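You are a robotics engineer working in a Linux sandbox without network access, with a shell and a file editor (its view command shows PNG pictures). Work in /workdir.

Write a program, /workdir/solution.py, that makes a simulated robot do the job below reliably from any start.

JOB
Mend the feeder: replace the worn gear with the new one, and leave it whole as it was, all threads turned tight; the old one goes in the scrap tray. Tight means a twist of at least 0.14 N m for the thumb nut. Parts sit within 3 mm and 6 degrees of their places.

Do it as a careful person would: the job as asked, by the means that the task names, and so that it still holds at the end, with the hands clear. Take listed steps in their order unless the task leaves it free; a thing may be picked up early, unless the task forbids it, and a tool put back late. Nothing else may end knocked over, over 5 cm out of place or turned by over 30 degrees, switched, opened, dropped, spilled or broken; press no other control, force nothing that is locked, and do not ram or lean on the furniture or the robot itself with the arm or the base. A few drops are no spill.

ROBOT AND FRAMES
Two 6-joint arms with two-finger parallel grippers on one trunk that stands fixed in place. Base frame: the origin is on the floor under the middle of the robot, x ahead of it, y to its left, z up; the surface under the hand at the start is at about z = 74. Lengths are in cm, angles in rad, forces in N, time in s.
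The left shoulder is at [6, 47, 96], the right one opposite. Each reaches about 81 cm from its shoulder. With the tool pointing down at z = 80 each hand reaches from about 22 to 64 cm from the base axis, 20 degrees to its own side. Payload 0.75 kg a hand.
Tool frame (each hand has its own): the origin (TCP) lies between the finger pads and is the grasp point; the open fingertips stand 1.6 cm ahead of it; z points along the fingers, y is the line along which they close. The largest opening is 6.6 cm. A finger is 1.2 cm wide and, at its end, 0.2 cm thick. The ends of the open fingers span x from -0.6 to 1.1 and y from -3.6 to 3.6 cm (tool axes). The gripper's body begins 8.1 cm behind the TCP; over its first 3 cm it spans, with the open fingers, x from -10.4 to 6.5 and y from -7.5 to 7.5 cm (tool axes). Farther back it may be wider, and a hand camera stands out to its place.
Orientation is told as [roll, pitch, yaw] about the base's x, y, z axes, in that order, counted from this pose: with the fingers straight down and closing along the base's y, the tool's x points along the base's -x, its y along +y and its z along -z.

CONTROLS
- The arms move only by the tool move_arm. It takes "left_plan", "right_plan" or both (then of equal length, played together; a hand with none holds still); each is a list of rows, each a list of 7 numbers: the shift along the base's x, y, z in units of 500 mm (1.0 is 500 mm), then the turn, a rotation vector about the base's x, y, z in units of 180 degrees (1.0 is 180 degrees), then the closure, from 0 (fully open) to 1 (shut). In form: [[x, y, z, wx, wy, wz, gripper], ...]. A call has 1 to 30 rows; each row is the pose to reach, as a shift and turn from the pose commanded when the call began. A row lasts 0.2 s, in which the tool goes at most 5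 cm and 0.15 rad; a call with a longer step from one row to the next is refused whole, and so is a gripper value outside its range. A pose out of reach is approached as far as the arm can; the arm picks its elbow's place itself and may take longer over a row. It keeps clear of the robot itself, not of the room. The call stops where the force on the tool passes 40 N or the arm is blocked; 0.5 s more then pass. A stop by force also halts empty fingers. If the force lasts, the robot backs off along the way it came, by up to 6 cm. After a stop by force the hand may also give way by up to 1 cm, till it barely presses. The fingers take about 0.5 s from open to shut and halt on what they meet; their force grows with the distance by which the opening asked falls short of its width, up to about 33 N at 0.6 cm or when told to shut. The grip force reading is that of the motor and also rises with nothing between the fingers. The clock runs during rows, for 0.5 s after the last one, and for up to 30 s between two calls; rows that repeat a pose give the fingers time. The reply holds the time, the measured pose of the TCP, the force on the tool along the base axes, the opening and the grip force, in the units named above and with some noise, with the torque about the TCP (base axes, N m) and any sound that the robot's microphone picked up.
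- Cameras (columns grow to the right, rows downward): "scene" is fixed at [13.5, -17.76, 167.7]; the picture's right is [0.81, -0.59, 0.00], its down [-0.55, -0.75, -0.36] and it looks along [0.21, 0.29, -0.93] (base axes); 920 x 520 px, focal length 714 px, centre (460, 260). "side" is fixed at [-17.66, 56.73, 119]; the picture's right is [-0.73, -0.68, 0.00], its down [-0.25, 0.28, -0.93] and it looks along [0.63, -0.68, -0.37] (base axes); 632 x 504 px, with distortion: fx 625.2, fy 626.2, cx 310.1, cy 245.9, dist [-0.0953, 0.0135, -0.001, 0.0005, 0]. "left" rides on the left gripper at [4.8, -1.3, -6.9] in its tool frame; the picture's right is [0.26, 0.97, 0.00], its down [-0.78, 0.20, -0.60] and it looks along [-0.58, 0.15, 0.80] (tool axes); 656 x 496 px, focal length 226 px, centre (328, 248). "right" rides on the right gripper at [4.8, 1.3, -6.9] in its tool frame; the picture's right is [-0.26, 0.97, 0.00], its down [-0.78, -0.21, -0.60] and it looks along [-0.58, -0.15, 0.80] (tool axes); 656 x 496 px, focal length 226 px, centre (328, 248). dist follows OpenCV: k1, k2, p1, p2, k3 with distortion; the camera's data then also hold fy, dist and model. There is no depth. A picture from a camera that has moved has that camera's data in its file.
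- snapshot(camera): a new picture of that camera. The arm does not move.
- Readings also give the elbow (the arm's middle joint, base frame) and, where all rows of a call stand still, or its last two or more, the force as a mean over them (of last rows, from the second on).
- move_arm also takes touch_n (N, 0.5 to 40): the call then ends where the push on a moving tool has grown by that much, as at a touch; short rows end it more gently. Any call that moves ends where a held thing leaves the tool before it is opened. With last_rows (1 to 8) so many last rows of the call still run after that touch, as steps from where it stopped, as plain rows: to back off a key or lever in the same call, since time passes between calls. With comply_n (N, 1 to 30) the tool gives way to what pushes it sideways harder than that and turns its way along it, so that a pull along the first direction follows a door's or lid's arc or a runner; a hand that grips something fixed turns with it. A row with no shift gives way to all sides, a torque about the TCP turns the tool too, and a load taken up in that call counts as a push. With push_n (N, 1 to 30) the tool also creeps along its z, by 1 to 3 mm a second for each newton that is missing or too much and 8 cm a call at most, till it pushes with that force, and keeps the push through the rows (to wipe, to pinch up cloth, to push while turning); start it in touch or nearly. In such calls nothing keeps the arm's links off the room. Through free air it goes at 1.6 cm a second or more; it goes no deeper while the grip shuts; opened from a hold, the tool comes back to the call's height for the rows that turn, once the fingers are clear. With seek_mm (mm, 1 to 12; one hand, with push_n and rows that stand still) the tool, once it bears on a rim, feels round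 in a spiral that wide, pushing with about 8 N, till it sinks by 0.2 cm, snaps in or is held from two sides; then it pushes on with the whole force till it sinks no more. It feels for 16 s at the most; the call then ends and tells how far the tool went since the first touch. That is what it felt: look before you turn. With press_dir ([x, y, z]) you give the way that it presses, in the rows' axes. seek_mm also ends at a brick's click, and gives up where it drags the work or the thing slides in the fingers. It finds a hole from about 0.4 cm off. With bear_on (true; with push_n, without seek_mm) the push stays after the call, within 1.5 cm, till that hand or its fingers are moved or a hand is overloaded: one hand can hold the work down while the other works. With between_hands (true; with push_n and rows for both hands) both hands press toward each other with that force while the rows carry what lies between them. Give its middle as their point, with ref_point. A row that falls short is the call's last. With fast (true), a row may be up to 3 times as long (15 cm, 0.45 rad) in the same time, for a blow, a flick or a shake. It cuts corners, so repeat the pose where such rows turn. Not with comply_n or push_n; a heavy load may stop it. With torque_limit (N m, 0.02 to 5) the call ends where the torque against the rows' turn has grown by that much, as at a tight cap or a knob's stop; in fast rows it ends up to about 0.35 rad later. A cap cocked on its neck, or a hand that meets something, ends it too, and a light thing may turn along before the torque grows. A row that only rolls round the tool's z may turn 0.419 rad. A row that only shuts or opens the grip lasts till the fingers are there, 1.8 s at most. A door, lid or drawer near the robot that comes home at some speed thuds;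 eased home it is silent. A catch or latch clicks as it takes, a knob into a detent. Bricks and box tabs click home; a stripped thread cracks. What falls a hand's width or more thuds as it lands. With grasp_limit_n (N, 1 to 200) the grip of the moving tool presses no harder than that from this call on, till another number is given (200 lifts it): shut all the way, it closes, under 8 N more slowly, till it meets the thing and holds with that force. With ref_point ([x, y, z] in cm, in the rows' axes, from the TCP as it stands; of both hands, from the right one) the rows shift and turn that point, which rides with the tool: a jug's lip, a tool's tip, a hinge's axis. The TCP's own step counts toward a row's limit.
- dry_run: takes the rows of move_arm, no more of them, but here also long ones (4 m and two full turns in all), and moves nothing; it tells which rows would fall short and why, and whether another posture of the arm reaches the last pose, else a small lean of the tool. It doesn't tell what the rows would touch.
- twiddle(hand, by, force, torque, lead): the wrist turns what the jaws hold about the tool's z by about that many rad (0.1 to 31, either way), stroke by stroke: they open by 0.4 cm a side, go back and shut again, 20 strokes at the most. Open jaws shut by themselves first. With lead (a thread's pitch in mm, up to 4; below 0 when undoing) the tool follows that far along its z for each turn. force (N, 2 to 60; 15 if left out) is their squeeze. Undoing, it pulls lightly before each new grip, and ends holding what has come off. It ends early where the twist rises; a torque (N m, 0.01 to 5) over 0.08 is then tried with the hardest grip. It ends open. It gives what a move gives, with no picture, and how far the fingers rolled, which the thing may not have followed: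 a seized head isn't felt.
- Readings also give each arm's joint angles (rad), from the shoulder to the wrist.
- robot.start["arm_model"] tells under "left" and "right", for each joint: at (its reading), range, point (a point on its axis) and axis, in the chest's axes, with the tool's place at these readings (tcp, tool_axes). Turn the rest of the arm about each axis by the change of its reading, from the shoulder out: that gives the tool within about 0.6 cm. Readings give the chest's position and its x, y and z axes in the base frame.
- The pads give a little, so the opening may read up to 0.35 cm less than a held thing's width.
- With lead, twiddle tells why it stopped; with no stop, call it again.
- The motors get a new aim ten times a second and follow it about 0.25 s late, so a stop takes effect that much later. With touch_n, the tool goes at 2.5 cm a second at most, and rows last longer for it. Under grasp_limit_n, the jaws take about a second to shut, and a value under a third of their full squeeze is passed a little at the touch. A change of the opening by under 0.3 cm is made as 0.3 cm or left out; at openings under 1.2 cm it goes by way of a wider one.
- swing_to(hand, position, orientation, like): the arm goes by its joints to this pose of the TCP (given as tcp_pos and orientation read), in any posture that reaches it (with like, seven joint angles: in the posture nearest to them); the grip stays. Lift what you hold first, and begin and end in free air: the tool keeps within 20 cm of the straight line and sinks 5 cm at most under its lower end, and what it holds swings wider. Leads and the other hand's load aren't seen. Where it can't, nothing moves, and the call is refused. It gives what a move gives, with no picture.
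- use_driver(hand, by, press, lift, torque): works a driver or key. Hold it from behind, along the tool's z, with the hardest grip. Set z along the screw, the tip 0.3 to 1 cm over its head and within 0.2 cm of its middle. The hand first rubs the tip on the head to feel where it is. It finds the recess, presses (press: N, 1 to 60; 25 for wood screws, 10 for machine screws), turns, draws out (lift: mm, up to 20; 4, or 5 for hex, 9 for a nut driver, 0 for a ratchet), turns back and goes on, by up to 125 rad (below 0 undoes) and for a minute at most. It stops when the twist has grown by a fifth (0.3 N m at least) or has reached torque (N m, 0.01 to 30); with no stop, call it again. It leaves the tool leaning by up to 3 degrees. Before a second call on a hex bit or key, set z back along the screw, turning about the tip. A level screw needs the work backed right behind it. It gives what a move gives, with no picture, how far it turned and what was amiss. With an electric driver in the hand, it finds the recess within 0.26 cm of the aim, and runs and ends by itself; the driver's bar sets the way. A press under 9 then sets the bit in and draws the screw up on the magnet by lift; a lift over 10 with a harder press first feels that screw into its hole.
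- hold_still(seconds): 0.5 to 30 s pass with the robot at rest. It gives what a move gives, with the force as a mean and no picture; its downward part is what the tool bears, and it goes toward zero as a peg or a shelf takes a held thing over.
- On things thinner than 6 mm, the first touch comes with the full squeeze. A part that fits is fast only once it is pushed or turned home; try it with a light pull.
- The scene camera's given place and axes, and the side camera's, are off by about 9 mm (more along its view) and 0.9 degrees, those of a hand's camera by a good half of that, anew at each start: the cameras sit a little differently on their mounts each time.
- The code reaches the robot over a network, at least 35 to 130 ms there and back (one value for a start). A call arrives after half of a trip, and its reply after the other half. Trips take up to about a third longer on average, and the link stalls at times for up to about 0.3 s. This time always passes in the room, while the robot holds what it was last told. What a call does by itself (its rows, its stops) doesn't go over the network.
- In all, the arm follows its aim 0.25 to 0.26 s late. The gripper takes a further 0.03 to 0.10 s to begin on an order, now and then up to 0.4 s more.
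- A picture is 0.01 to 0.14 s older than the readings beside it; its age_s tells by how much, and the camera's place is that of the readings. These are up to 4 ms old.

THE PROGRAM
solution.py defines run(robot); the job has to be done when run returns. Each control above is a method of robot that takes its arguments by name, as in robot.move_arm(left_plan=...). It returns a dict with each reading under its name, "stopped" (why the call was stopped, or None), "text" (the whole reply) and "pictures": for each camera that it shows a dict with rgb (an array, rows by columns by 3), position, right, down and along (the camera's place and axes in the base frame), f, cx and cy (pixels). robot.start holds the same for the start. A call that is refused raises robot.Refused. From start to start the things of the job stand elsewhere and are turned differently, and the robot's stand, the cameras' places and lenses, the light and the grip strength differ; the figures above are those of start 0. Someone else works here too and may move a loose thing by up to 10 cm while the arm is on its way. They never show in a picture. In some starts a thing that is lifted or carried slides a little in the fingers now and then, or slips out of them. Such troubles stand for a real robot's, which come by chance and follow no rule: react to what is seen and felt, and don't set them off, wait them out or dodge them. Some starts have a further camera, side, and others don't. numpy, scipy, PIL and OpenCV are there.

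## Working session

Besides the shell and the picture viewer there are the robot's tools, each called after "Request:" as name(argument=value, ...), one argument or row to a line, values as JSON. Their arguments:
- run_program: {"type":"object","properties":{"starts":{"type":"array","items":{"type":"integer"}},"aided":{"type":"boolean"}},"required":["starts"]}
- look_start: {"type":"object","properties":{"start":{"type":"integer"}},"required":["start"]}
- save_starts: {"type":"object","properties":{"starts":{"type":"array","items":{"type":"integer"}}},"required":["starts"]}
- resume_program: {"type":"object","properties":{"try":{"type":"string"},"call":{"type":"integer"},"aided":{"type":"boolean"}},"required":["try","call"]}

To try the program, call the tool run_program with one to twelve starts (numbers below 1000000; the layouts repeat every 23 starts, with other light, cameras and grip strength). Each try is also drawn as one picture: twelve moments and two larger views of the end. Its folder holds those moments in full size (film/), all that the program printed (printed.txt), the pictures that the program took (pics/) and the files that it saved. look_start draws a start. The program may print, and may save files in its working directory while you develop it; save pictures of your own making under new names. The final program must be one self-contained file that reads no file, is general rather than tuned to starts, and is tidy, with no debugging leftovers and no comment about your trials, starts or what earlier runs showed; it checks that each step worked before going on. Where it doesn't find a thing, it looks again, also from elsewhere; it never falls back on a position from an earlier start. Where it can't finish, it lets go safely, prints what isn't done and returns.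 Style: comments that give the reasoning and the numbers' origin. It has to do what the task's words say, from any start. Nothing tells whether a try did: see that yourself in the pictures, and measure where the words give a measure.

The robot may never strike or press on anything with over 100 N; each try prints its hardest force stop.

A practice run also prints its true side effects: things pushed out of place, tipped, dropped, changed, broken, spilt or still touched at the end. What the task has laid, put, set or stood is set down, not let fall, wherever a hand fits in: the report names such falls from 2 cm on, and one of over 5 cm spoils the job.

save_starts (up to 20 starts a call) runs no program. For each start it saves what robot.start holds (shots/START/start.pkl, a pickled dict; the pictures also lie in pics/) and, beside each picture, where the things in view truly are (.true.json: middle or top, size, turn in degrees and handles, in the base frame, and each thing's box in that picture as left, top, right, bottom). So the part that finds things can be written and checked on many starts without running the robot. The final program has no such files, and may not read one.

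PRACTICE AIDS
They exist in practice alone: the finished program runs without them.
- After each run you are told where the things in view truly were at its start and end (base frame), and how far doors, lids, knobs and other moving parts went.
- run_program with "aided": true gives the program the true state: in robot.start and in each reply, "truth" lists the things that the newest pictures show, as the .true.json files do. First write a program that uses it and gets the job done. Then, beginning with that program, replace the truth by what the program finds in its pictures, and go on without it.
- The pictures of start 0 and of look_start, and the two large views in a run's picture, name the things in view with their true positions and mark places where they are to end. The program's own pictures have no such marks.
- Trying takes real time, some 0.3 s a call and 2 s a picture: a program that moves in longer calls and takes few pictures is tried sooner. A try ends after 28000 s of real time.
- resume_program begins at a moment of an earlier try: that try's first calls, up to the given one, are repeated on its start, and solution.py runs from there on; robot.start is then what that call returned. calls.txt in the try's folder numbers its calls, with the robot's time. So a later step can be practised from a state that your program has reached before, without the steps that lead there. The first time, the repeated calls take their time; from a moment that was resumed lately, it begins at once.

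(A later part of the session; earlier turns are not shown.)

```bash
cd /workdir; cat > /tmp/summ.py <<'E'
import json,pickle,glob
for s in range(23):
    d=pickle.load(open(f'shots/{s}/start.pkl','rb'))
    T={}
    for f in glob.glob(f'shots/{s}/pics/*.true.json'):
        for t in json.load(open(f))['things']:
            if 'centre' in t: T[t['name']]=t
    P=d['pictures']
    print(s,list(P), d['left_tcp_pos'],d['right_tcp_pos'],d['chest position'], P['scene']['position'], P['scene']['rgb'].shape, P['scene']['f'], P['left']['f'], P['left']['rgb'].shape)
    for n,t in T.items(): print('    ',n,t['centre'],t['size'],t['yaw'])
E
python3 /tmp/summ.py
```

```text
0 ['scene', 'right', 'left', 'side'] [26.12, 12.67, 109.36] [33.44, -11.29, 103.92] [0.01, 0.01, 96.0] [ 13.5  -17.76 167.7 ] (520, 920, 3) 714.3 225.6 (496, 656, 3)
     new gear [28.9, 13.4, 75.4] [2.1, 2.1, 2.0] -53.0
     feeder cover [41.0, 5.0, 81.6] [8.4, 3.4, 0.8] -90.0
     thumb nut [41.0, 1.7, 82.7] [2.2, 2.2, 1.4] -90.0
     feed wheel [41.0, 5.0, 83.2] [3.2, 3.2, 1.6] -90.0
     worn gear [41.0, 5.0, 80.0] [2.1, 2.1, 2.0] -90.0
     scrap tray [41.4, -10.9, 75.1] [10.0, 10.0, 2.2] -109.0
     spares dish [28.9, 13.4, 74.6] [8.5, 8.5, 1.2] -53.0
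     feeder leaflet [62.1, 1.6, 87.3] [42.0, 19.3, 26.5] -91.0
     blue fuse [37.5, 35.2, 75.8] [1.9, 0.5, 1.9] -90.0
     terminal block [43.0, 35.2, 75.8] [2.0, 1.4, 2.2] -90.0
1 ['scene', 'right', 'left', 'side'] [32.24, 26.73, 106.9] [34.62, -6.42, 98.76] [0.01, -0.01, 95.98] [ 21.43  -4.15 168.53] (520, 920, 3) 714.3 225.6 (496, 656, 3)
     new gear [54.4, 24.4, 75.4] [2.1, 2.1, 2.0] -99.0
     feeder cover [51.0, 10.0, 81.6] [8.4, 3.4, 0.8] -90.0
     thumb nut [51.0, 6.7, 82.7] [2.2, 2.2, 1.4] -90.0
     feed wheel [51.0, 10.0, 83.2] [3.2, 3.2, 1.6] -90.0
     worn gear [51.0, 10.0, 80.0] [2.1, 2.1, 2.0] -90.0
     scrap tray [39.7, 18.2, 75.1] [10.0, 10.0, 2.2] 70.0
     blue fuse [47.5, 40.2, 75.8] [1.9, 0.5, 1.9] -90.0
     red fuse [47.5, 45.8, 75.8] [1.9, 0.5, 1.9] -90.0
     spares dish [54.4, 24.4, 74.6] [8.5, 8.5, 1.2] -99.0
     terminal block [53.0, 45.8, 75.8] [2.0, 1.4, 2.2] -90.0
     module stand [53.0, 43.0, 74.7] [11.5, 16.0, 1.5] -90.0
     feeder leaflet [72.9, 7.3, 87.3] [42.0, 19.3, 26.5] -87.0
     memory card [58.5, 43.0, 76.2] [2.4, 0.2, 3.2] -90.0
2 ['scene', 'right', 'left', 'side'] [38.89, 36.56, 111.02] [28.75, -0.56, 103.29] [-0.01, 0.0, 96.02] [ 18.1   17.88 170.92] (520, 920, 3) 611.1 225.6 (496, 656, 3)
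     new gear [33.4, 24.8, 75.4] [2.1, 2.1, 2.0] -58.0
     feeder cover [41.0, 15.0, 81.6] [8.4, 3.4, 0.8] -90.0
     thumb nut [41.0, 11.7, 82.7] [2.2, 2.2, 1.4] -90.0
     feed wheel [41.0, 15.0, 83.2] [3.2, 3.2, 1.6] -90.0
     worn gear [41.0, 15.0, 80.0] [2.1, 2.1, 2.0] -90.0
     scrap tray [34.8, 4.7, 75.1] [10.0, 10.0, 2.2] -79.0
     blue fuse [37.5, 45.2, 75.8] [1.9, 0.5, 1.9] -90.0
     terminal block [43.0, 50.8, 75.8] [2.0, 1.4, 2.2] -90.0
     red fuse [37.5, 50.8, 75.8] [1.9, 0.5, 1.9] -90.0
     memory card [48.5, 48.0, 76.2] [2.4, 0.2, 3.2] -90.0
     module stand [43.0, 48.0, 74.7] [11.5, 16.0, 1.5] -90.0
     spares dish [33.4, 24.8, 74.6] [8.5, 8.5, 1.2] -58.0
     feeder leaflet [65.9, 22.3, 87.3] [42.0, 19.3, 26.5] -90.0
3 ['scene', 'right', 'left', 'side'] [37.41, 30.59, 105.53] [34.47, -6.76, 102.45] [-0.01, -0.0, 96.0] [  1.66  25.89 200.9 ] (520, 920, 3) 714.3 225.6 (496, 656, 3)
     new gear [37.9, 21.8, 75.4] [2.1, 2.1, 2.0] -74.0
     feeder cover [46.0, 15.0, 81.6] [8.4, 3.4, 0.8] -90.0
     thumb nut [46.0, 11.7, 82.7] [2.2, 2.2, 1.4] -90.0
     feed wheel [46.0, 15.0, 83.2] [3.2, 3.2, 1.6] -90.0
     worn gear [46.0, 15.0, 80.0] [2.1, 2.1, 2.0] -90.0
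     spares dish [37.9, 21.8, 74.6] [8.5, 8.5, 1.2] -74.0
     scrap tray [48.8, 2.4, 75.1] [10.0, 10.0, 2.2] 43.0
     blue fuse [42.5, 45.2, 75.8] [1.9, 0.5, 1.9] -90.0
     terminal block [48.0, 50.8, 75.8] [2.0, 1.4, 2.2] -90.0
     red fuse [42.5, 50.8, 75.8] [1.9, 0.5, 1.9] -90.0
     module stand [48.0, 48.0, 74.7] [11.5, 16.0, 1.5] -90.0
     memory card [53.5, 48.0, 76.2] [2.4, 0.2, 3.2] -90.0
     feeder leaflet [69.9, 16.1, 87.3] [42.0, 19.3, 26.5] -93.0
4 ['scene', 'right', 'left', 'side'] [33.2, 12.21, 102.65] [31.63, -15.69, 105.1] [0.0, 0.01, 95.99] [1.0000e-02 1.7590e+01 2.0103e+02] (520, 920, 3) 714.3 225.6 (496, 656, 3)
     new gear [27.4, 14.5, 75.4] [2.1, 2.1, 2.0] -111.0
     feeder cover [41.0, 0.0, 81.6] [8.4, 3.4, 0.8] -90.0
     thumb nut [41.0, -3.3, 82.7] [2.2, 2.2, 1.4] -90.0
     feed wheel [41.0, 0.0, 83.2] [3.2, 3.2, 1.6] -90.0
     worn gear [41.0, 0.0, 80.0] [2.1, 2.1, 2.0] -90.0
     spares dish [27.4, 14.5, 74.6] [8.5, 8.5, 1.2] -111.0
     scrap tray [40.6, -13.6, 75.1] [10.0, 10.0, 2.2] -106.0
     blue fuse [37.5, 30.2, 75.8] [1.9, 0.5, 1.9] -90.0
     terminal block [43.0, 35.8, 75.8] [2.0, 1.4, 2.2] -90.0
     red fuse [37.5, 35.8, 75.8] [1.9, 0.5, 1.9] -90.0
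     module stand [43.0, 33.0, 74.7] [11.5, 16.0, 1.5] -90.0
     feeder leaflet [61.7, -0.4, 87.3] [42.0, 19.3, 26.5] -90.0
     memory card [48.5, 33.0, 76.2] [2.4, 0.2, 3.2] -90.0
5 ['scene', 'right', 'left', 'side'] [34.73, 23.31, 105.59] [33.07, -12.33, 101.22] [0.01, -0.0, 95.99] [  7.5  -10.17 168.29] (520, 920, 3) 714.3 225.6 (496, 656, 3)
     new gear [28.0, 16.0, 75.4] [2.1, 2.1, 2.0] -65.0
     feeder cover [41.0, 5.0, 81.6] [8.4, 3.4, 0.8] -90.0
     thumb nut [41.0, 1.7, 82.7] [2.2, 2.2, 1.4] -90.0
     feed wheel [41.0, 5.0, 83.2] [3.2, 3.2, 1.6] -90.0
     worn gear [41.0, 5.0, 80.0] [2.1, 2.1, 2.0] -90.0
     scrap tray [31.5, 1.2, 75.1] [10.0, 10.0, 2.2] -85.0
     blue fuse [37.5, 35.2, 75.8] [1.9, 0.5, 1.9] -90.0
     terminal block [43.0, 40.8, 75.8] [2.0, 1.4, 2.2] -90.0
     spares dish [28.0, 16.0, 74.6] [8.5, 8.5, 1.2] -65.0
     red fuse [37.5, 40.8, 75.8] [1.9, 0.5, 1.9] -90.0
     memory card [48.5, 38.0, 76.2] [2.4, 0.2, 3.2] -90.0
     module stand [43.0, 38.0, 74.7] [11.5, 16.0, 1.5] -90.0
     feeder leaflet [64.0, 6.4, 87.3] [42.0, 19.3, 26.5] -100.0
6 ['scene', 'right', 'left', 'side'] [34.36, 23.89, 107.34] [34.85, -4.61, 102.42] [0.01, 0.01, 96.0] [ 23.02  22.   172.15] (520, 920, 3) 550.7 225.6 (496, 656, 3)
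     new gear [31.1, 19.7, 75.4] [2.1, 2.1, 2.0] -78.0
     feeder cover [46.0, 10.0, 81.6] [8.4, 3.4, 0.8] -90.0
     thumb nut [46.0, 6.7, 82.7] [2.2, 2.2, 1.4] -90.0
     feed wheel [46.0, 10.0, 83.2] [3.2, 3.2, 1.6] -90.0
     worn gear [46.0, 10.0, 80.0] [2.1, 2.1, 2.0] -90.0
     scrap tray [44.4, -4.7, 75.1] [10.0, 10.0, 2.2] -63.0
     spares dish [31.1, 19.7, 74.6] [8.5, 8.5, 1.2] -78.0
     blue fuse [42.5, 40.2, 75.8] [1.9, 0.5, 1.9] -90.0
     terminal block [48.0, 45.8, 75.8] [2.0, 1.4, 2.2] -90.0
     red fuse [42.5, 45.8, 75.8] [1.9, 0.5, 1.9] -90.0
     module stand [48.0, 43.0, 74.7] [11.5, 16.0, 1.5] -90.0
     memory card [53.5, 43.0, 76.2] [2.4, 0.2, 3.2] -90.0
     feeder leaflet [71.9, 10.8, 87.3] [42.0, 19.3, 26.5] -89.0
7 ['scene', 'right', 'left', 'side'] [33.93, 9.88, 98.89] [31.73, -15.58, 103.99] [-0.01, -0.0, 96.01] [ 14.71  -4.62 167.61] (520, 920, 3) 692.5 225.6 (496, 656, 3)
     new gear [36.7, 10.0, 75.4] [2.1, 2.1, 2.0] -57.0
     feeder cover [46.0, -5.0, 81.6] [8.4, 3.4, 0.8] -90.0
     thumb nut [46.0, -8.3, 82.7] [2.2, 2.2, 1.4] -90.0
     feed wheel [46.0, -5.0, 83.2] [3.2, 3.2, 1.6] -90.0
     worn gear [46.0, -5.0, 80.0] [2.1, 2.1, 2.0] -90.0
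     spares dish [36.7, 10.0, 74.6] [8.5, 8.5, 1.2] -57.0
     blue fuse [42.5, 25.2, 75.8] [1.9, 0.5, 1.9] -90.0
     scrap tray [41.6, -19.6, 75.1] [10.0, 10.0, 2.2] 142.0
     terminal block [48.0, 30.8, 75.8] [2.0, 1.4, 2.2] -90.0
     module stand [48.0, 28.0, 74.7] [11.5, 16.0, 1.5] -90.0
     memory card [53.5, 28.0, 76.2] [2.4, 0.2, 3.2] -90.0
     feeder leaflet [66.2, -10.9, 87.3] [42.0, 19.3, 26.5] -92.0
8 ['scene', 'right', 'left', 'side'] [33.36, 11.53, 98.85] [30.47, -17.94, 111.33] [0.01, -0.01, 96.0] [  3.73  13.82 166.41] (520, 920, 3) 606.8 225.6 (496, 656, 3)
     new gear [30.3, 11.9, 75.4] [2.1, 2.1, 2.0] -108.0
     feeder cover [41.0, 0.0, 81.6] [8.4, 3.4, 0.8] -90.0
     thumb nut [41.0, -3.3, 82.7] [2.2, 2.2, 1.4] -90.0
     feed wheel [41.0, 0.0, 83.2] [3.2, 3.2, 1.6] -90.0
     worn gear [41.0, 0.0, 80.0] [2.1, 2.1, 2.0] -90.0
     spares dish [30.3, 11.9, 74.6] [8.5, 8.5, 1.2] -108.0
     blue fuse [37.5, 30.2, 75.8] [1.9, 0.5, 1.9] -90.0
     terminal block [43.0, 35.8, 75.8] [2.0, 1.4, 2.2] -90.0
     red fuse [37.5, 35.8, 75.8] [1.9, 0.5, 1.9] -90.0
     module stand [43.0, 33.0, 74.7] [11.5, 16.0, 1.5] -90.0
     memory card [48.5, 33.0, 76.2] [2.4, 0.2, 3.2] -90.0
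     scrap tray [35.7, -16.1, 75.1] [10.0, 10.0, 2.2] -76.0
     feeder leaflet [66.6, 1.1, 87.3] [42.0, 19.3, 26.5] -89.0
9 ['scene', 'right', 'left', 'side'] [32.65, 26.29, 111.72] [28.36, -5.18, 105.1] [0.01, 0.0, 95.97] [  4.21  18.81 206.1 ] (520, 920, 3) 714.3 225.6 (496, 656, 3)
     new gear [29.9, 15.5, 75.4] [2.1, 2.1, 2.0] -106.0
     feeder cover [46.0, 10.0, 81.6] [8.4, 3.4, 0.8] -90.0
     thumb nut [46.0, 6.7, 82.7] [2.2, 2.2, 1.4] -90.0
     feed wheel [46.0, 10.0, 83.2] [3.2, 3.2, 1.6] -90.0
     worn gear [46.0, 10.0, 80.0] [2.1, 2.1, 2.0] -90.0
     scrap tray [43.6, -6.0, 75.1] [10.0, 10.0, 2.2] -31.0
     spares dish [29.9, 15.5, 74.6] [8.5, 8.5, 1.2] -106.0
     blue fuse [42.5, 40.2, 75.8] [1.9, 0.5, 1.9] -90.0
     terminal block [48.0, 45.8, 75.8] [2.0, 1.4, 2.2] -90.0
     red fuse [42.5, 45.8, 75.8] [1.9, 0.5, 1.9] -90.0
     module stand [48.0, 43.0, 74.7] [11.5, 16.0, 1.5] -90.0
     memory card [53.5, 43.0, 76.2] [2.4, 0.2, 3.2] -90.0
10 ['scene', 'right', 'left', 'side'] [27.76, 8.2, 106.28] [36.26, -20.69, 104.34] [-0.02, 0.01, 96.0] [  8.14  -9.65 168.51] (520, 920, 3) 629.5 225.6 (496, 656, 3)
     new gear [32.7, 9.4, 75.4] [2.1, 2.1, 2.0] -90.0
     feeder cover [41.0, 0.0, 81.6] [8.4, 3.4, 0.8] -90.0
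     thumb nut [41.0, -3.3, 82.7] [2.2, 2.2, 1.4] -90.0
     feed wheel [41.0, 0.0, 83.2] [3.2, 3.2, 1.6] -90.0
     worn gear [41.0, 0.0, 80.0] [2.1, 2.1, 2.0] -90.0
     scrap tray [33.9, -18.2, 75.1] [10.0, 10.0, 2.2] -60.0
     spares dish [32.7, 9.4, 74.6] [8.5, 8.5, 1.2] -90.0
     blue fuse [37.5, 30.2, 75.8] [1.9, 0.5, 1.9] -90.0
     feeder leaflet [63.1, -2.3, 87.3] [42.0, 19.3, 26.5] -99.0
     terminal block [43.0, 35.8, 75.8] [2.0, 1.4, 2.2] -90.0
     red fuse [37.5, 35.8, 75.8] [1.9, 0.5, 1.9] -90.0
     module stand [43.0, 33.0, 74.7] [11.5, 16.0, 1.5] -90.0
     memory card [48.5, 33.0, 76.2] [2.4, 0.2, 3.2] -90.0
11 ['scene', 'right', 'left', 'side'] [33.85, 31.81, 107.59] [34.96, -2.84, 98.71] [0.0, 0.01, 96.0] [ 39.2   14.44 173.98] (520, 920, 3) 553.4 225.6 (496, 656, 3)
     new gear [31.0, 28.2, 75.4] [2.1, 2.1, 2.0] -62.0
     feeder cover [46.0, 15.0, 81.6] [8.4, 3.4, 0.8] -90.0
     thumb nut [46.0, 11.7, 82.7] [2.2, 2.2, 1.4] -90.0
     feed wheel [46.0, 15.0, 83.2] [3.2, 3.2, 1.6] -90.0
     worn gear [46.0, 15.0, 80.0] [2.1, 2.1, 2.0] -90.0
     scrap tray [43.5, 4.5, 75.1] [10.0, 10.0, 2.2] -119.0
     spares dish [31.0, 28.2, 74.6] [8.5, 8.5, 1.2] -62.0
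     blue fuse [42.5, 45.2, 75.8] [1.9, 0.5, 1.9] -90.0
     terminal block [48.0, 50.8, 75.8] [2.0, 1.4, 2.2] -90.0
     red fuse [42.5, 50.8, 75.8] [1.9, 0.5, 1.9] -90.0
     module stand [48.0, 48.0, 74.7] [11.5, 16.0, 1.5] -90.0
     memory card [53.5, 48.0, 76.2] [2.4, 0.2, 3.2] -90.0
12 ['scene', 'right', 'left', 'side'] [33.5, 25.22, 111.41] [34.94, -3.56, 102.17] [-0.01, -0.0, 95.99] [ 19.34   2.04 171.22] (520, 920, 3) 616.6 225.6 (496, 656, 3)
     new gear [50.1, 26.4, 75.4] [2.1, 2.1, 2.0] -118.0
     feeder cover [46.0, 10.0, 81.6] [8.4, 3.4, 0.8] -90.0
     thumb nut [46.0, 6.7, 82.7] [2.2, 2.2, 1.4] -90.0
     feed wheel [46.0, 10.0, 83.2] [3.2, 3.2, 1.6] -90.0
     worn gear [46.0, 10.0, 80.0] [2.1, 2.1, 2.0] -90.0
     scrap tray [33.3, 13.0, 75.1] [10.0, 10.0, 2.2] 141.0
     blue fuse [42.5, 40.2, 75.8] [1.9, 0.5, 1.9] -90.0
     spares dish [50.1, 26.4, 74.6] [8.5, 8.5, 1.2] -118.0
     feeder leaflet [70.1, 8.0, 87.3] [42.0, 19.3, 26.5] -88.0
     terminal block [48.0, 45.8, 75.8] [2.0, 1.4, 2.2] -90.0
     red fuse [42.5, 45.8, 75.8] [1.9, 0.5, 1.9] -90.0
     module stand [48.0, 43.0, 74.7] [11.5, 16.0, 1.5] -90.0
     memory card [53.5, 43.0, 76.2] [2.4, 0.2, 3.2] -90.0
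13 ['scene', 'right', 'left', 'side'] [34.26, 8.67, 102.6] [35.39, -22.2, 103.53] [0.0, -0.01, 96.0] [  8.24 -23.29 168.01] (520, 920, 3) 714.3 225.6 (496, 656, 3)
     new gear [28.9, 1.9, 75.4] [2.1, 2.1, 2.0] -96.0
     feeder cover [41.0, -5.0, 81.6] [8.4, 3.4, 0.8] -90.0
     thumb nut [41.0, -8.3, 82.7] [2.2, 2.2, 1.4] -90.0
     feed wheel [41.0, -5.0, 83.2] [3.2, 3.2, 1.6] -90.0
     worn gear [41.0, -5.0, 80.0] [2.1, 2.1, 2.0] -90.0
     scrap tray [41.9, 7.6, 75.1] [10.0, 10.0, 2.2] -66.0
     spares dish [28.9, 1.9, 74.6] [8.5, 8.5, 1.2] -96.0
     blue fuse [37.5, 25.2, 75.8] [1.9, 0.5, 1.9] -90.0
     terminal block [43.0, 30.8, 75.8] [2.0, 1.4, 2.2] -90.0
     red fuse [37.5, 30.8, 75.8] [1.9, 0.5, 1.9] -90.0
     module stand [43.0, 28.0, 74.7] [11.5, 16.0, 1.5] -90.0
     memory card [48.5, 28.0, 76.2] [2.4, 0.2, 3.2] -90.0
     feeder leaflet [65.1, -8.6, 87.3] [42.0, 19.3, 26.5] -90.0
14 ['scene', 'right', 'left', 'side'] [33.02, 25.64, 101.79] [34.74, -5.26, 98.71] [0.01, -0.02, 96.01] [ 15.13  24.34 169.74] (520, 920, 3) 693.2 225.6 (496, 656, 3)
     new gear [27.8, 19.8, 75.4] [2.1, 2.1, 2.0] -103.0
     feeder cover [36.0, 10.0, 81.6] [8.4, 3.4, 0.8] -90.0
     thumb nut [36.0, 6.7, 82.7] [2.2, 2.2, 1.4] -90.0
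     feed wheel [36.0, 10.0, 83.2] [3.2, 3.2, 1.6] -90.0
     worn gear [36.0, 10.0, 80.0] [2.1, 2.1, 2.0] -90.0
     scrap tray [37.1, -6.3, 75.1] [10.0, 10.0, 2.2] -55.0
     spares dish [27.8, 19.8, 74.6] [8.5, 8.5, 1.2] -103.0
     blue fuse [32.5, 40.2, 75.8] [1.9, 0.5, 1.9] -90.0
     terminal block [38.0, 45.8, 75.8] [2.0, 1.4, 2.2] -90.0
     memory card [43.5, 43.0, 76.2] [2.4, 0.2, 3.2] -90.0
     red fuse [32.5, 45.8, 75.8] [1.9, 0.5, 1.9] -90.0
     module stand [38.0, 43.0, 74.7] [11.5, 16.0, 1.5] -90.0
     feeder leaflet [59.0, 15.4, 87.3] [42.0, 19.3, 26.5] -87.0
15 ['scene', 'right', 'left', 'side'] [44.33, 39.01, 104.85] [35.1, -1.3, 98.71] [0.01, -0.01, 95.99] [  3.93   5.89 166.83] (520, 920, 3) 670.9 225.6 (496, 656, 3)
     new gear [28.1, 27.2, 75.4] [2.1, 2.1, 2.0] -78.0
     feeder cover [41.0, 15.0, 81.6] [8.4, 3.4, 0.8] -90.0
     thumb nut [41.0, 11.7, 82.7] [2.2, 2.2, 1.4] -90.0
     feed wheel [41.0, 15.0, 83.2] [3.2, 3.2, 1.6] -90.0
     worn gear [41.0, 15.0, 80.0] [2.1, 2.1, 2.0] -90.0
     scrap tray [36.5, -1.5, 75.1] [10.0, 10.0, 2.2] -64.0
     terminal block [43.0, 50.8, 75.8] [2.0, 1.4, 2.2] -90.0
     blue fuse [37.5, 45.2, 75.8] [1.9, 0.5, 1.9] -90.0
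     memory card [48.5, 48.0, 76.2] [2.4, 0.2, 3.2] -90.0
     red fuse [37.5, 50.8, 75.8] [1.9, 0.5, 1.9] -90.0
     module stand [43.0, 48.0, 74.7] [11.5, 16.0, 1.5] -90.0
     spares dish [28.1, 27.2, 74.6] [8.5, 8.5, 1.2] -78.0
     feeder leaflet [63.6, 17.1, 87.3] [42.0, 19.3, 26.5] -82.0
     printer controller [43.5, 69.0, 76.5] [23.0, 17.6, 5.0] -90.0
16 ['scene', 'right', 'left', 'side'] [32.34, 14.29, 101.38] [31.18, -16.76, 109.88] [0.02, 0.01, 95.99] [ 11.66  -3.26 168.84] (520, 920, 3) 679.8 225.6 (496, 656, 3)
     new gear [41.0, 13.2, 75.4] [2.1, 2.1, 2.0] -97.0
     feeder cover [46.0, -5.0, 81.6] [8.4, 3.4, 0.8] -90.0
     thumb nut [46.0, -8.3, 82.7] [2.2, 2.2, 1.4] -90.0
     feed wheel [46.0, -5.0, 83.2] [3.2, 3.2, 1.6] -90.0
     worn gear [46.0, -5.0, 80.0] [2.1, 2.1, 2.0] -90.0
     spares dish [41.0, 13.2, 74.6] [8.5, 8.5, 1.2] -97.0
     blue fuse [42.5, 25.2, 75.8] [1.9, 0.5, 1.9] -90.0
     terminal block [48.0, 30.8, 75.8] [2.0, 1.4, 2.2] -90.0
     red fuse [42.5, 30.8, 75.8] [1.9, 0.5, 1.9] -90.0
     scrap tray [36.5, -4.7, 75.1] [10.0, 10.0, 2.2] -72.0
     module stand [48.0, 28.0, 74.7] [11.5, 16.0, 1.5] -90.0
     memory card [53.5, 28.0, 76.2] [2.4, 0.2, 3.2] -90.0
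     fan bridge [32.0, 49.0, 74.7] [15.2, 4.2, 1.5] -87.0
17 ['scene', 'right', 'left', 'side'] [32.65, 26.2, 111.81] [34.38, -7.64, 98.82] [-0.02, 0.02, 96.0] [ 15.85  17.47 169.6 ] (520, 920, 3) 608.9 225.6 (496, 656, 3)
     new gear [32.7, 19.2, 75.4] [2.1, 2.1, 2.0] -60.0
     feeder cover [41.0, 10.0, 81.6] [8.4, 3.4, 0.8] -90.0
     thumb nut [41.0, 6.7, 82.7] [2.2, 2.2, 1.4] -90.0
     feed wheel [41.0, 10.0, 83.2] [3.2, 3.2, 1.6] -90.0
     worn gear [41.0, 10.0, 80.0] [2.1, 2.1, 2.0] -90.0
     scrap tray [45.5, -1.1, 75.1] [10.0, 10.0, 2.2] -65.0
     spares dish [32.7, 19.2, 74.6] [8.5, 8.5, 1.2] -60.0
     blue fuse [37.5, 40.2, 75.8] [1.9, 0.5, 1.9] -90.0
     terminal block [43.0, 45.8, 75.8] [2.0, 1.4, 2.2] -90.0
     feeder leaflet [66.4, 12.4, 87.3] [42.0, 19.3, 26.5] -90.0
     red fuse [37.5, 45.8, 75.8] [1.9, 0.5, 1.9] -90.0
     module stand [43.0, 43.0, 74.7] [11.5, 16.0, 1.5] -90.0
     memory card [48.5, 43.0, 76.2] [2.4, 0.2, 3.2] -90.0
18 ['scene', 'right', 'left', 'side'] [33.4, 25.31, 107.33] [28.62, -3.24, 104.22] [-0.01, -0.01, 95.97] [ 14.75   9.17 166.51] (520, 920, 3) 714.3 225.6 (496, 656, 3)
     new gear [44.9, 24.4, 75.4] [2.1, 2.1, 2.0] -72.0
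     feeder cover [46.0, 10.0, 81.6] [8.4, 3.4, 0.8] -90.0
     thumb nut [46.0, 6.7, 82.7] [2.2, 2.2, 1.4] -90.0
     feed wheel [46.0, 10.0, 83.2] [3.2, 3.2, 1.6] -90.0
     worn gear [46.0, 10.0, 80.0] [2.1, 2.1, 2.0] -90.0
     spares dish [44.9, 24.4, 74.6] [8.5, 8.5, 1.2] -72.0
     blue fuse [42.5, 40.2, 75.8] [1.9, 0.5, 1.9] -90.0
     scrap tray [49.6, -5.3, 75.1] [10.0, 10.0, 2.2] -122.0
     terminal block [48.0, 45.8, 75.8] [2.0, 1.4, 2.2] -90.0
     red fuse [42.5, 45.8, 75.8] [1.9, 0.5, 1.9] -90.0
     module stand [48.0, 43.0, 74.7] [11.5, 16.0, 1.5] -90.0
     memory card [53.5, 43.0, 76.2] [2.4, 0.2, 3.2] -90.0
19 ['scene', 'right', 'left', 'side'] [42.62, 30.7, 102.43] [34.96, -3.85, 101.18] [0.0, 0.0, 96.02] [ 14.    11.65 168.5 ] (520, 920, 3) 667.0 225.6 (496, 656, 3)
     new gear [35.1, 22.7, 75.4] [2.1, 2.1, 2.0] -53.0
     feeder cover [46.0, 10.0, 81.6] [8.4, 3.4, 0.8] -90.0
     thumb nut [46.0, 6.7, 82.7] [2.2, 2.2, 1.4] -90.0
     feed wheel [46.0, 10.0, 83.2] [3.2, 3.2, 1.6] -90.0
     worn gear [46.0, 10.0, 80.0] [2.1, 2.1, 2.0] -90.0
     blue fuse [42.5, 40.2, 75.8] [1.9, 0.5, 1.9] -90.0
     terminal block [48.0, 45.8, 75.8] [2.0, 1.4, 2.2] -90.0
     scrap tray [33.5, 7.7, 75.1] [10.0, 10.0, 2.2] 58.0
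     spares dish [35.1, 22.7, 74.6] [8.5, 8.5, 1.2] -53.0
     red fuse [42.5, 45.8, 75.8] [1.9, 0.5, 1.9] -90.0
     memory card [53.5, 43.0, 76.2] [2.4, 0.2, 3.2] -90.0
     module stand [48.0, 43.0, 74.7] [11.5, 16.0, 1.5] -90.0
     feeder leaflet [64.0, 9.2, 87.3] [42.0, 19.3, 26.5] -92.0
     printer controller [48.5, 64.0, 76.5] [23.0, 17.6, 5.0] -90.0
20 ['scene', 'right', 'left', 'side'] [34.76, 23.25, 108.42] [34.73, -5.38, 98.74] [-0.02, -0.01, 96.0] [  1.87  -4.5  200.96] (520, 920, 3) 714.3 225.6 (496, 656, 3)
     new gear [35.3, 14.2, 75.4] [2.1, 2.1, 2.0] -120.0
     feeder cover [46.0, 10.0, 81.6] [8.4, 3.4, 0.8] -90.0
     thumb nut [46.0, 6.7, 82.7] [2.2, 2.2, 1.4] -90.0
     feed wheel [46.0, 10.0, 83.2] [3.2, 3.2, 1.6] -90.0
     worn gear [46.0, 10.0, 80.0] [2.1, 2.1, 2.0] -90.0
     scrap tray [51.8, -1.9, 75.1] [10.0, 10.0, 2.2] -93.0
     spares dish [35.3, 14.2, 74.6] [8.5, 8.5, 1.2] -120.0
     feeder leaflet [68.6, 2.8, 87.3] [42.0, 19.3, 26.5] -91.0
     blue fuse [42.5, 40.2, 75.8] [1.9, 0.5, 1.9] -90.0
     terminal block [48.0, 40.2, 75.8] [2.0, 1.4, 2.2] -90.0
     red fuse [42.5, 45.8, 75.8] [1.9, 0.5, 1.9] -90.0
     module stand [48.0, 43.0, 74.7] [11.5, 16.0, 1.5] -90.0
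     memory card [53.5, 43.0, 76.2] [2.4, 0.2, 3.2] -90.0
21 ['scene', 'right', 'left', 'side'] [36.26, 20.77, 104.84] [34.28, -8.0, 98.79] [-0.03, -0.02, 96.0] [ 11.06  -4.05 167.19] (520, 920, 3) 606.5 225.6 (496, 656, 3)
     new gear [45.1, 16.6, 75.4] [2.1, 2.1, 2.0] -121.0
     feeder cover [46.0, 5.0, 81.6] [8.4, 3.4, 0.8] -90.0
     thumb nut [46.0, 1.7, 82.7] [2.2, 2.2, 1.4] -90.0
     feed wheel [46.0, 5.0, 83.2] [3.2, 3.2, 1.6] -90.0
     worn gear [46.0, 5.0, 80.0] [2.1, 2.1, 2.0] -90.0
     scrap tray [32.7, -4.5, 75.1] [10.0, 10.0, 2.2] -102.0
     spares dish [45.1, 16.6, 74.6] [8.5, 8.5, 1.2] -121.0
     blue fuse [42.5, 35.2, 75.8] [1.9, 0.5, 1.9] -90.0
     terminal block [48.0, 40.8, 75.8] [2.0, 1.4, 2.2] -90.0
     red fuse [42.5, 40.8, 75.8] [1.9, 0.5, 1.9] -90.0
     module stand [48.0, 38.0, 74.7] [11.5, 16.0, 1.5] -90.0
     memory card [53.5, 38.0, 76.2] [2.4, 0.2, 3.2] -90.0
     feeder leaflet [67.9, -0.1, 87.3] [42.0, 19.3, 26.5] -95.0
22 ['scene', 'right', 'left', 'side'] [39.73, 29.72, 107.53] [34.48, -6.73, 98.79] [0.01, 0.01, 95.99] [ -8.3    7.1  199.52] (520, 920, 3) 714.3 225.6 (496, 656, 3)
     new gear [33.4, 16.1, 75.4] [2.1, 2.1, 2.0] -73.0
     feeder cover [46.0, 10.0, 81.6] [8.4, 3.4, 0.8] -90.0
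     thumb nut [46.0, 6.7, 82.7] [2.2, 2.2, 1.4] -90.0
     feed wheel [46.0, 10.0, 83.2] [3.2, 3.2, 1.6] -90.0
     worn gear [46.0, 10.0, 80.0] [2.1, 2.1, 2.0] -90.0
     scrap tray [50.2, -1.9, 75.1] [10.0, 10.0, 2.2] 55.0
     spares dish [33.4, 16.1, 74.6] [8.5, 8.5, 1.2] -73.0
     blue fuse [42.5, 40.2, 75.8] [1.9, 0.5, 1.9] -90.0
     terminal block [48.0, 45.8, 75.8] [2.0, 1.4, 2.2] -90.0
     red fuse [42.5, 45.8, 75.8] [1.9, 0.5, 1.9] -90.0
     memory card [53.5, 43.0, 76.2] [2.4, 0.2, 3.2] -90.0
     module stand [48.0, 43.0, 74.7] [11.5, 16.0, 1.5] -90.0
     feeder leaflet [71.4, 14.5, 87.3] [42.0, 19.3, 26.5] -89.0
```

```bash
cd /workdir; mkdir -p v; python3 -c "
from PIL import Image
for s in (1,7,14):
    im=Image.open(f'shots/{s}/pics/000_scene.png'); print(im.size)
W=Image.new('RGB',(920*2,520*3))
for i,s in enumerate((1,2,3,7,14,19)):
    W.paste(Image.open(f'shots/{s}/pics/000_scene.png'),((i%2)*920,(i//2)*520))
W.save('v/scenes.png')
im=Image.open('shots/0/pics/000_side.png').crop((120,90,380,410)).resize((1040,1280),Image.LANCZOS); im.save('v/side0.png')
"
```

```text
(920, 520)
(920, 520)
(920, 520)
```

View /workdir/v/scenes.png

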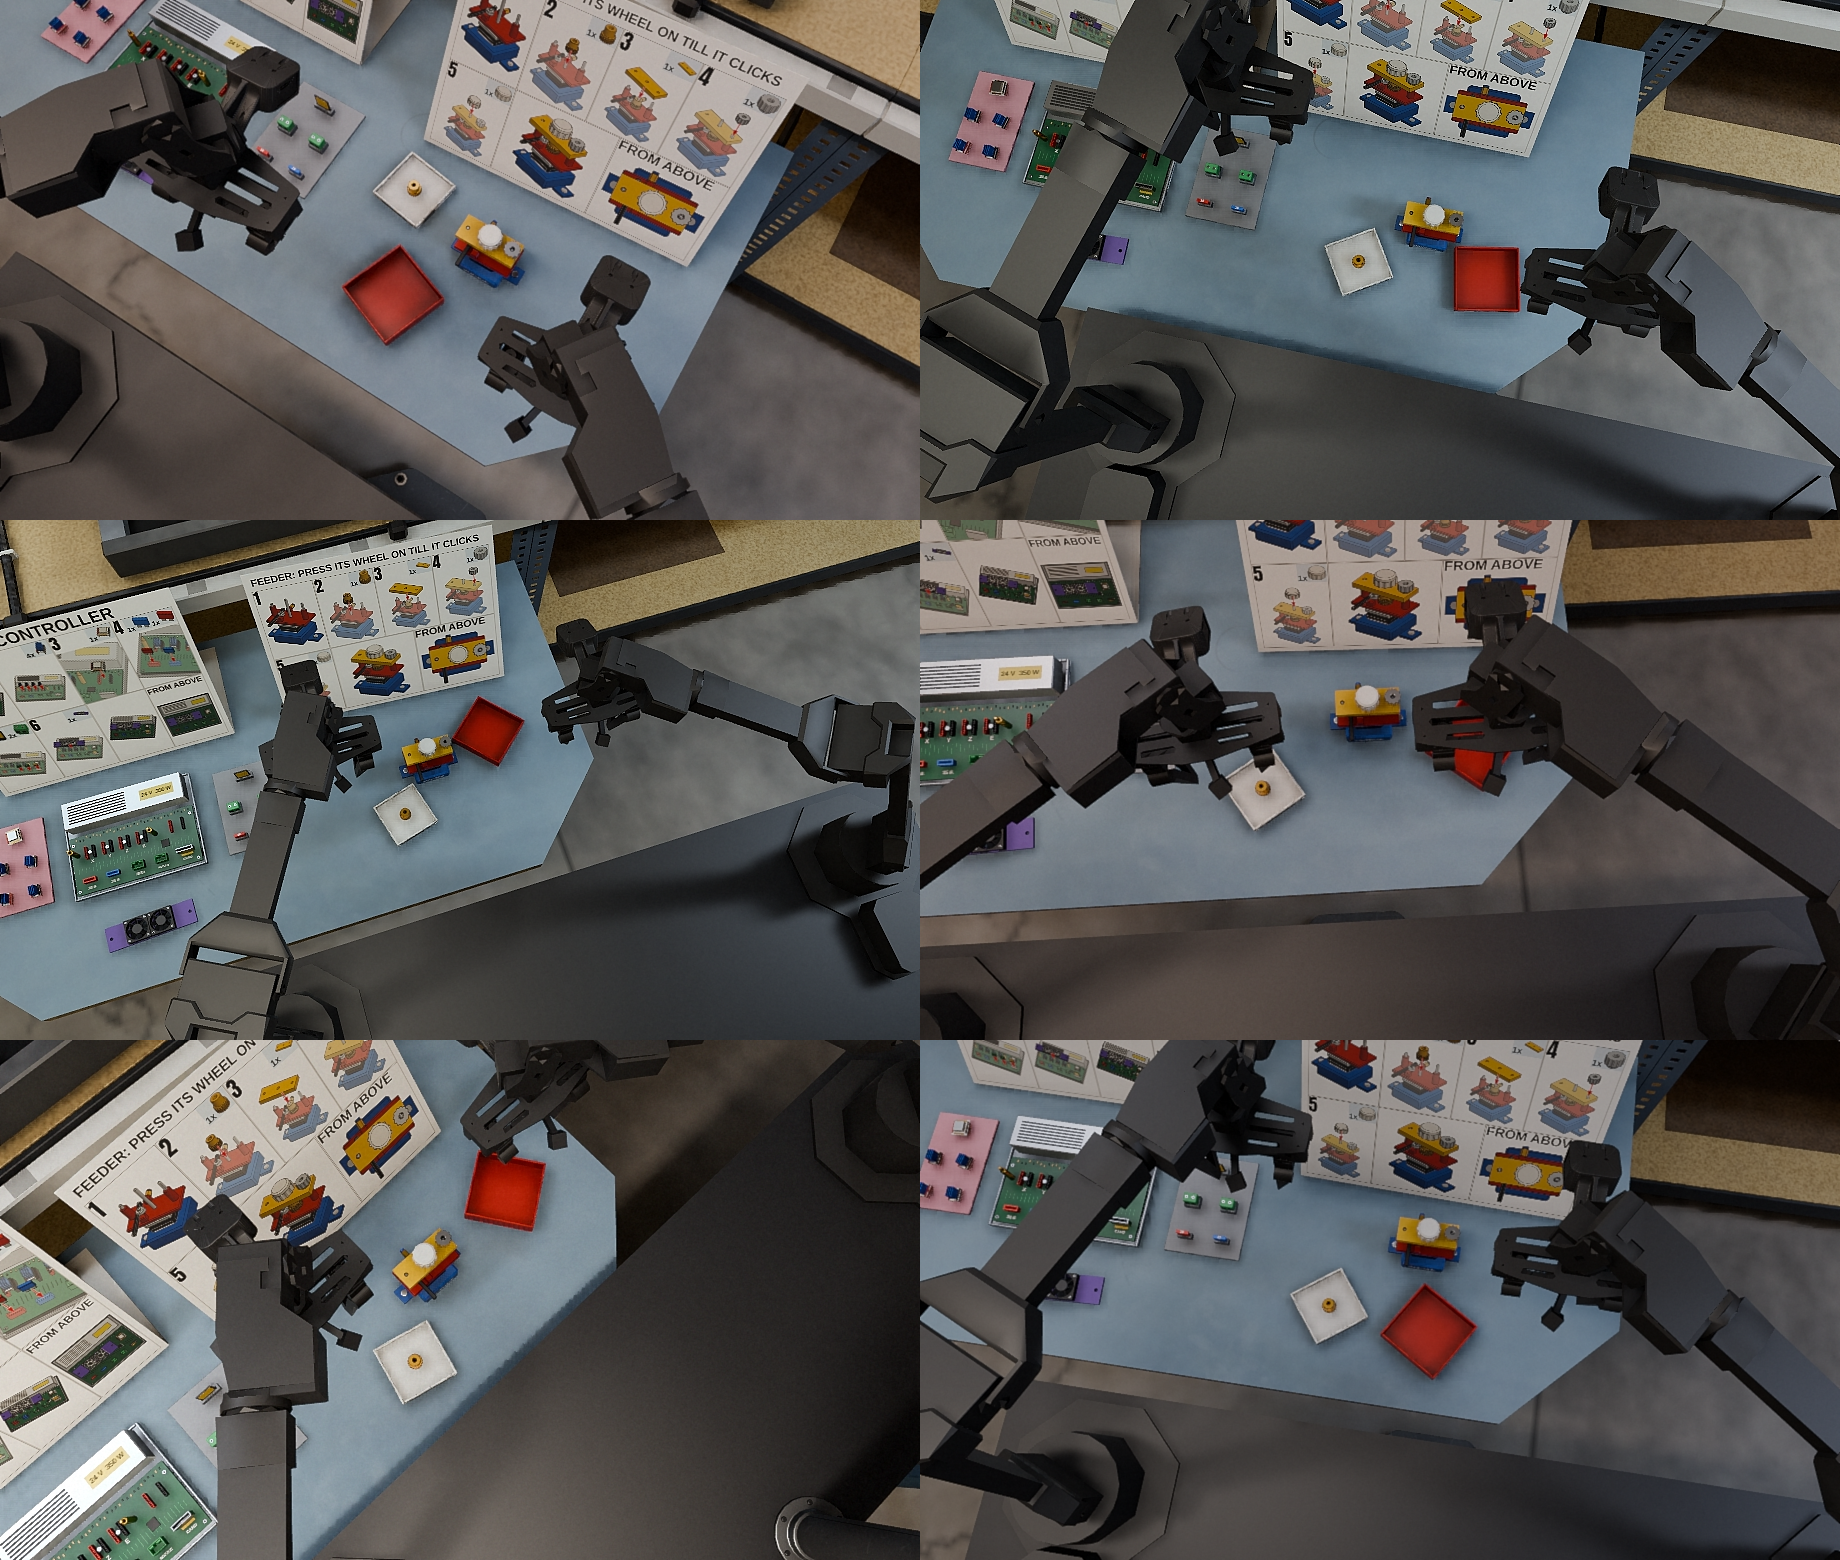

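View /workdir/v/side0.png

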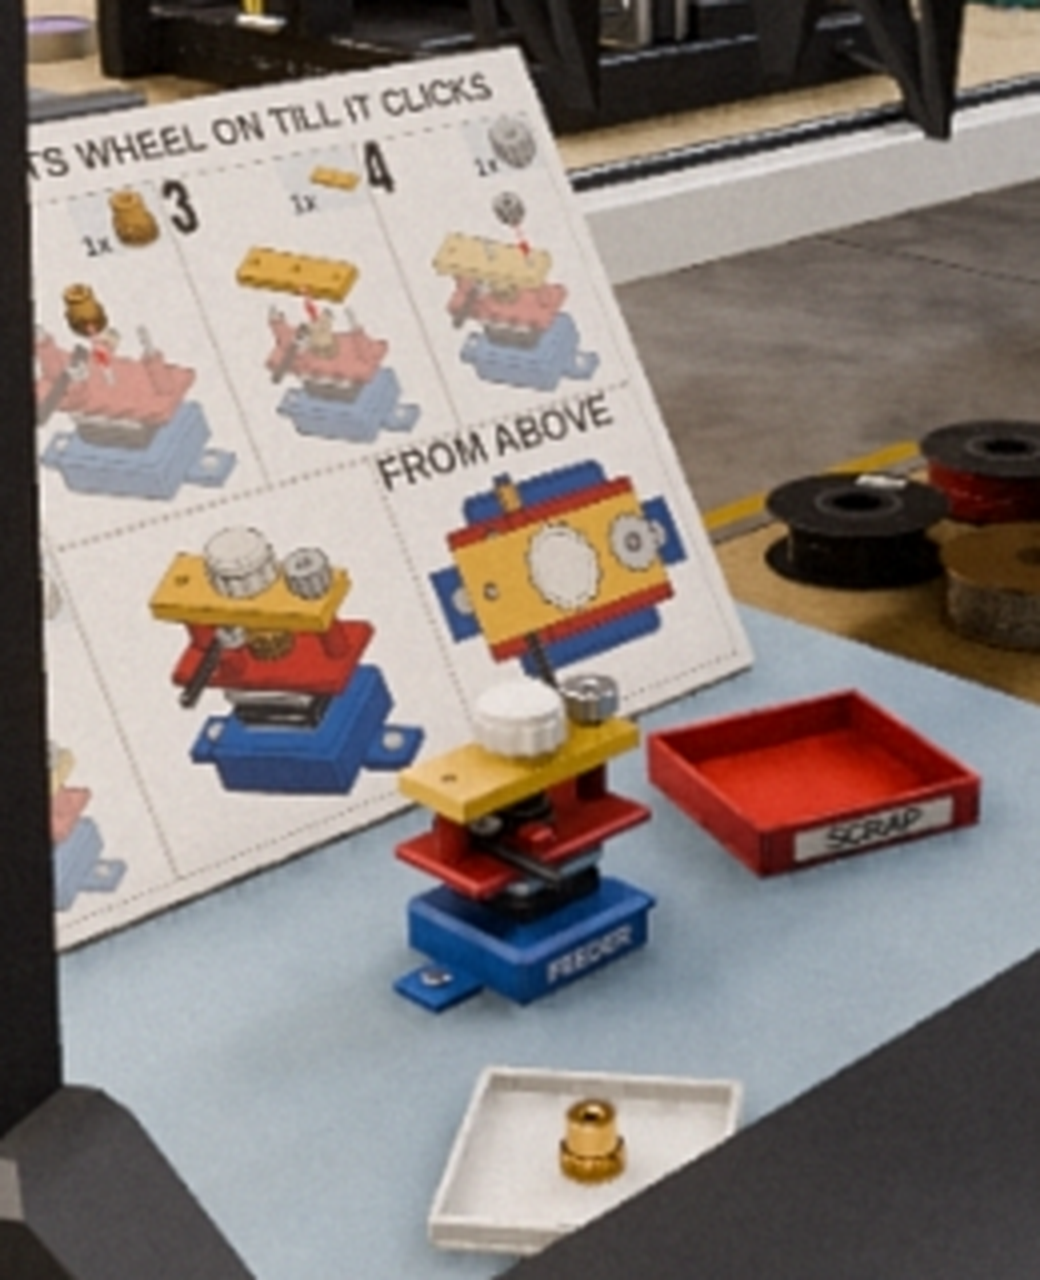

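```bash
mkdir -p /workdir/dev && cd /workdir && cat > dev/xlib.py <<'E'
import numpy as np, pickle, time
from scipy.spatial.transform import Rotation as Rot
R0=np.diag([-1.,1,-1])
def ori2R(o): return Rot.from_euler('xyz',o).as_matrix()@R0
def RR(yaw=0,pitch=0,roll=0): return ori2R(np.radians([roll,pitch,yaw]))
LOG=[]
class Arm:
    def __init__(s,robot,side,last=None):
        s.r=robot; s.side=side; s.last=last or robot.start; s.g=0.0
    @property
    def p(s): return np.array(s.last[s.side+'_tcp_pos'],float)
    @property
    def R(s): return ori2R(s.last[s.side+'_orientation'])
    @property
    def F(s): return np.array(s.last[s.side+'_wrist_force'],float)
    @property
    def w(s): return s.last[s.side+'_width']
    def rec(s,rep,tag=''):
        s.last=rep
        d={k:v for k,v in rep.items() if k not in('pictures','arm_model')}
        d['tag']=tag
        LOG.append(d)
        return rep
    def show(s,tag=''):
        l=s.last; k=s.side
        print(f"{tag:14s} t={l['time_s']:.1f} p={l[k+'_tcp_pos']} o={l[k+'_orientation']} F={l[k+'_wrist_force']} T={l[k+'_wrist_torque']} w={l[k+'_width']} gf={l[k+'_grip_force']} stop={l['stopped']}")
    def rel(s,d=(0,0,0),w=(0,0,0),g=None,step=3.0,rstep=0.12,hold=0,n=None,**kw):
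        d=np.array(d,float); w=np.array(w,float)
        if g is not None: s.g=g
        if n is None: n=max(1,int(np.ceil(max(np.linalg.norm(d)/step,np.linalg.norm(w)/rstep))))
        rows=[list(d*(i+1)/n/50)+list(w*(i+1)/n/np.pi)+[s.g] for i in range(n)]
        rows+= [rows[-1]]*hold
        rows=[[float(x) for x in r] for r in rows]
        return s.rec(s.r.move_arm(**{s.side+'_plan':rows},**kw))
    def goto(s,p,R,iters=2,**kw):
        for i in range(iters):
            d=np.array(p)-s.p; w=Rot.from_matrix(R@s.R.T).as_rotvec()
            if i and np.linalg.norm(d)<0.05 and np.linalg.norm(w)<0.005: break
            s.rel(d,w,**kw)
        return s.last
    def snap(s,name,cam=None):
        cam=cam or s.side
        rep=s.r.snapshot(camera=cam)
        pic=rep['pictures'][cam]
        d={k:v for k,v in rep.items() if k!='pictures'}
        pickle.dump(dict(pic=pic,rep=d,side=s.side,cam=cam,R=s.R,p=s.p,last={k:v for k,v in s.last.items() if k!='pictures'}),open(f'x_{name}.pkl','wb'))
        return pic
def save(): pickle.dump(LOG,open('log.pkl','wb'))
def thing(rep,name):
    for t in rep.get('truth',[]):
        if t['name']==name and 'centre' in t: return t
E
cat > dev/e1.py <<'E'
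def run(robot):
    print(robot.start.keys()); print(robot.start['truth'])
    L=Arm(robot,'left'); Rr=Arm(robot,'right')
    Rr.rel([-5,-15,0]); print(Rr.last['text']); print(Rr.last.keys(), list(Rr.last['pictures']))
    L.last=Rr.last
    c=np.array(thing(robot.start,'feed wheel')['centre'])
    L.goto(c+[0,0,12],RR()); L.show('above'); L.snap('a0')
    r=robot.snapshot(camera='left'); print(r.keys()); print(r['text'])
    L.goto(c+[0,0,6],RR()); L.show(); L.snap('a1')
    L.goto(c+[0,0,3.5],RR()); L.show(); L.snap('a2')
    L.goto(c+[-5,0,3.5],RR()); L.show(); L.snap('a3')
    L.goto(c+[-6,0,-2],RR(pitch=-20)); L.show(); L.snap('a4')
    L.goto(c+[-6,0,6],RR()); 
    for i,yaw in enumerate((-45,-90,45,90)):
        L.goto(c+[0,0,4],RR(yaw=yaw)); L.show(); L.snap(f'b{i}')
    L.goto(c+[0,0,12],RR()); 
    L.goto(c+[2,0,12],RR(pitch=-20)); L.show(); L.snap('l0')
    L.goto(c+[0,0,8],RR()); L.show()
    for k in range(3):
        for d in (0.05,0.05,0.05,0.05,0.05,0.05,-0.05,-0.05,-0.05,-0.05,-0.05,-0.05,-0.05,-0.05,0.2,0.2,-0.2,-0.2):
            v=np.zeros(3); v[k]=d
            p=L.p; L.rel(v); print(k,d,np.round(L.p-p,2),L.F,L.last['left_joint angles'])
    save()
E
cat dev/xlib.py dev/e1.py > solution.py
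```

```text
(no output)
```

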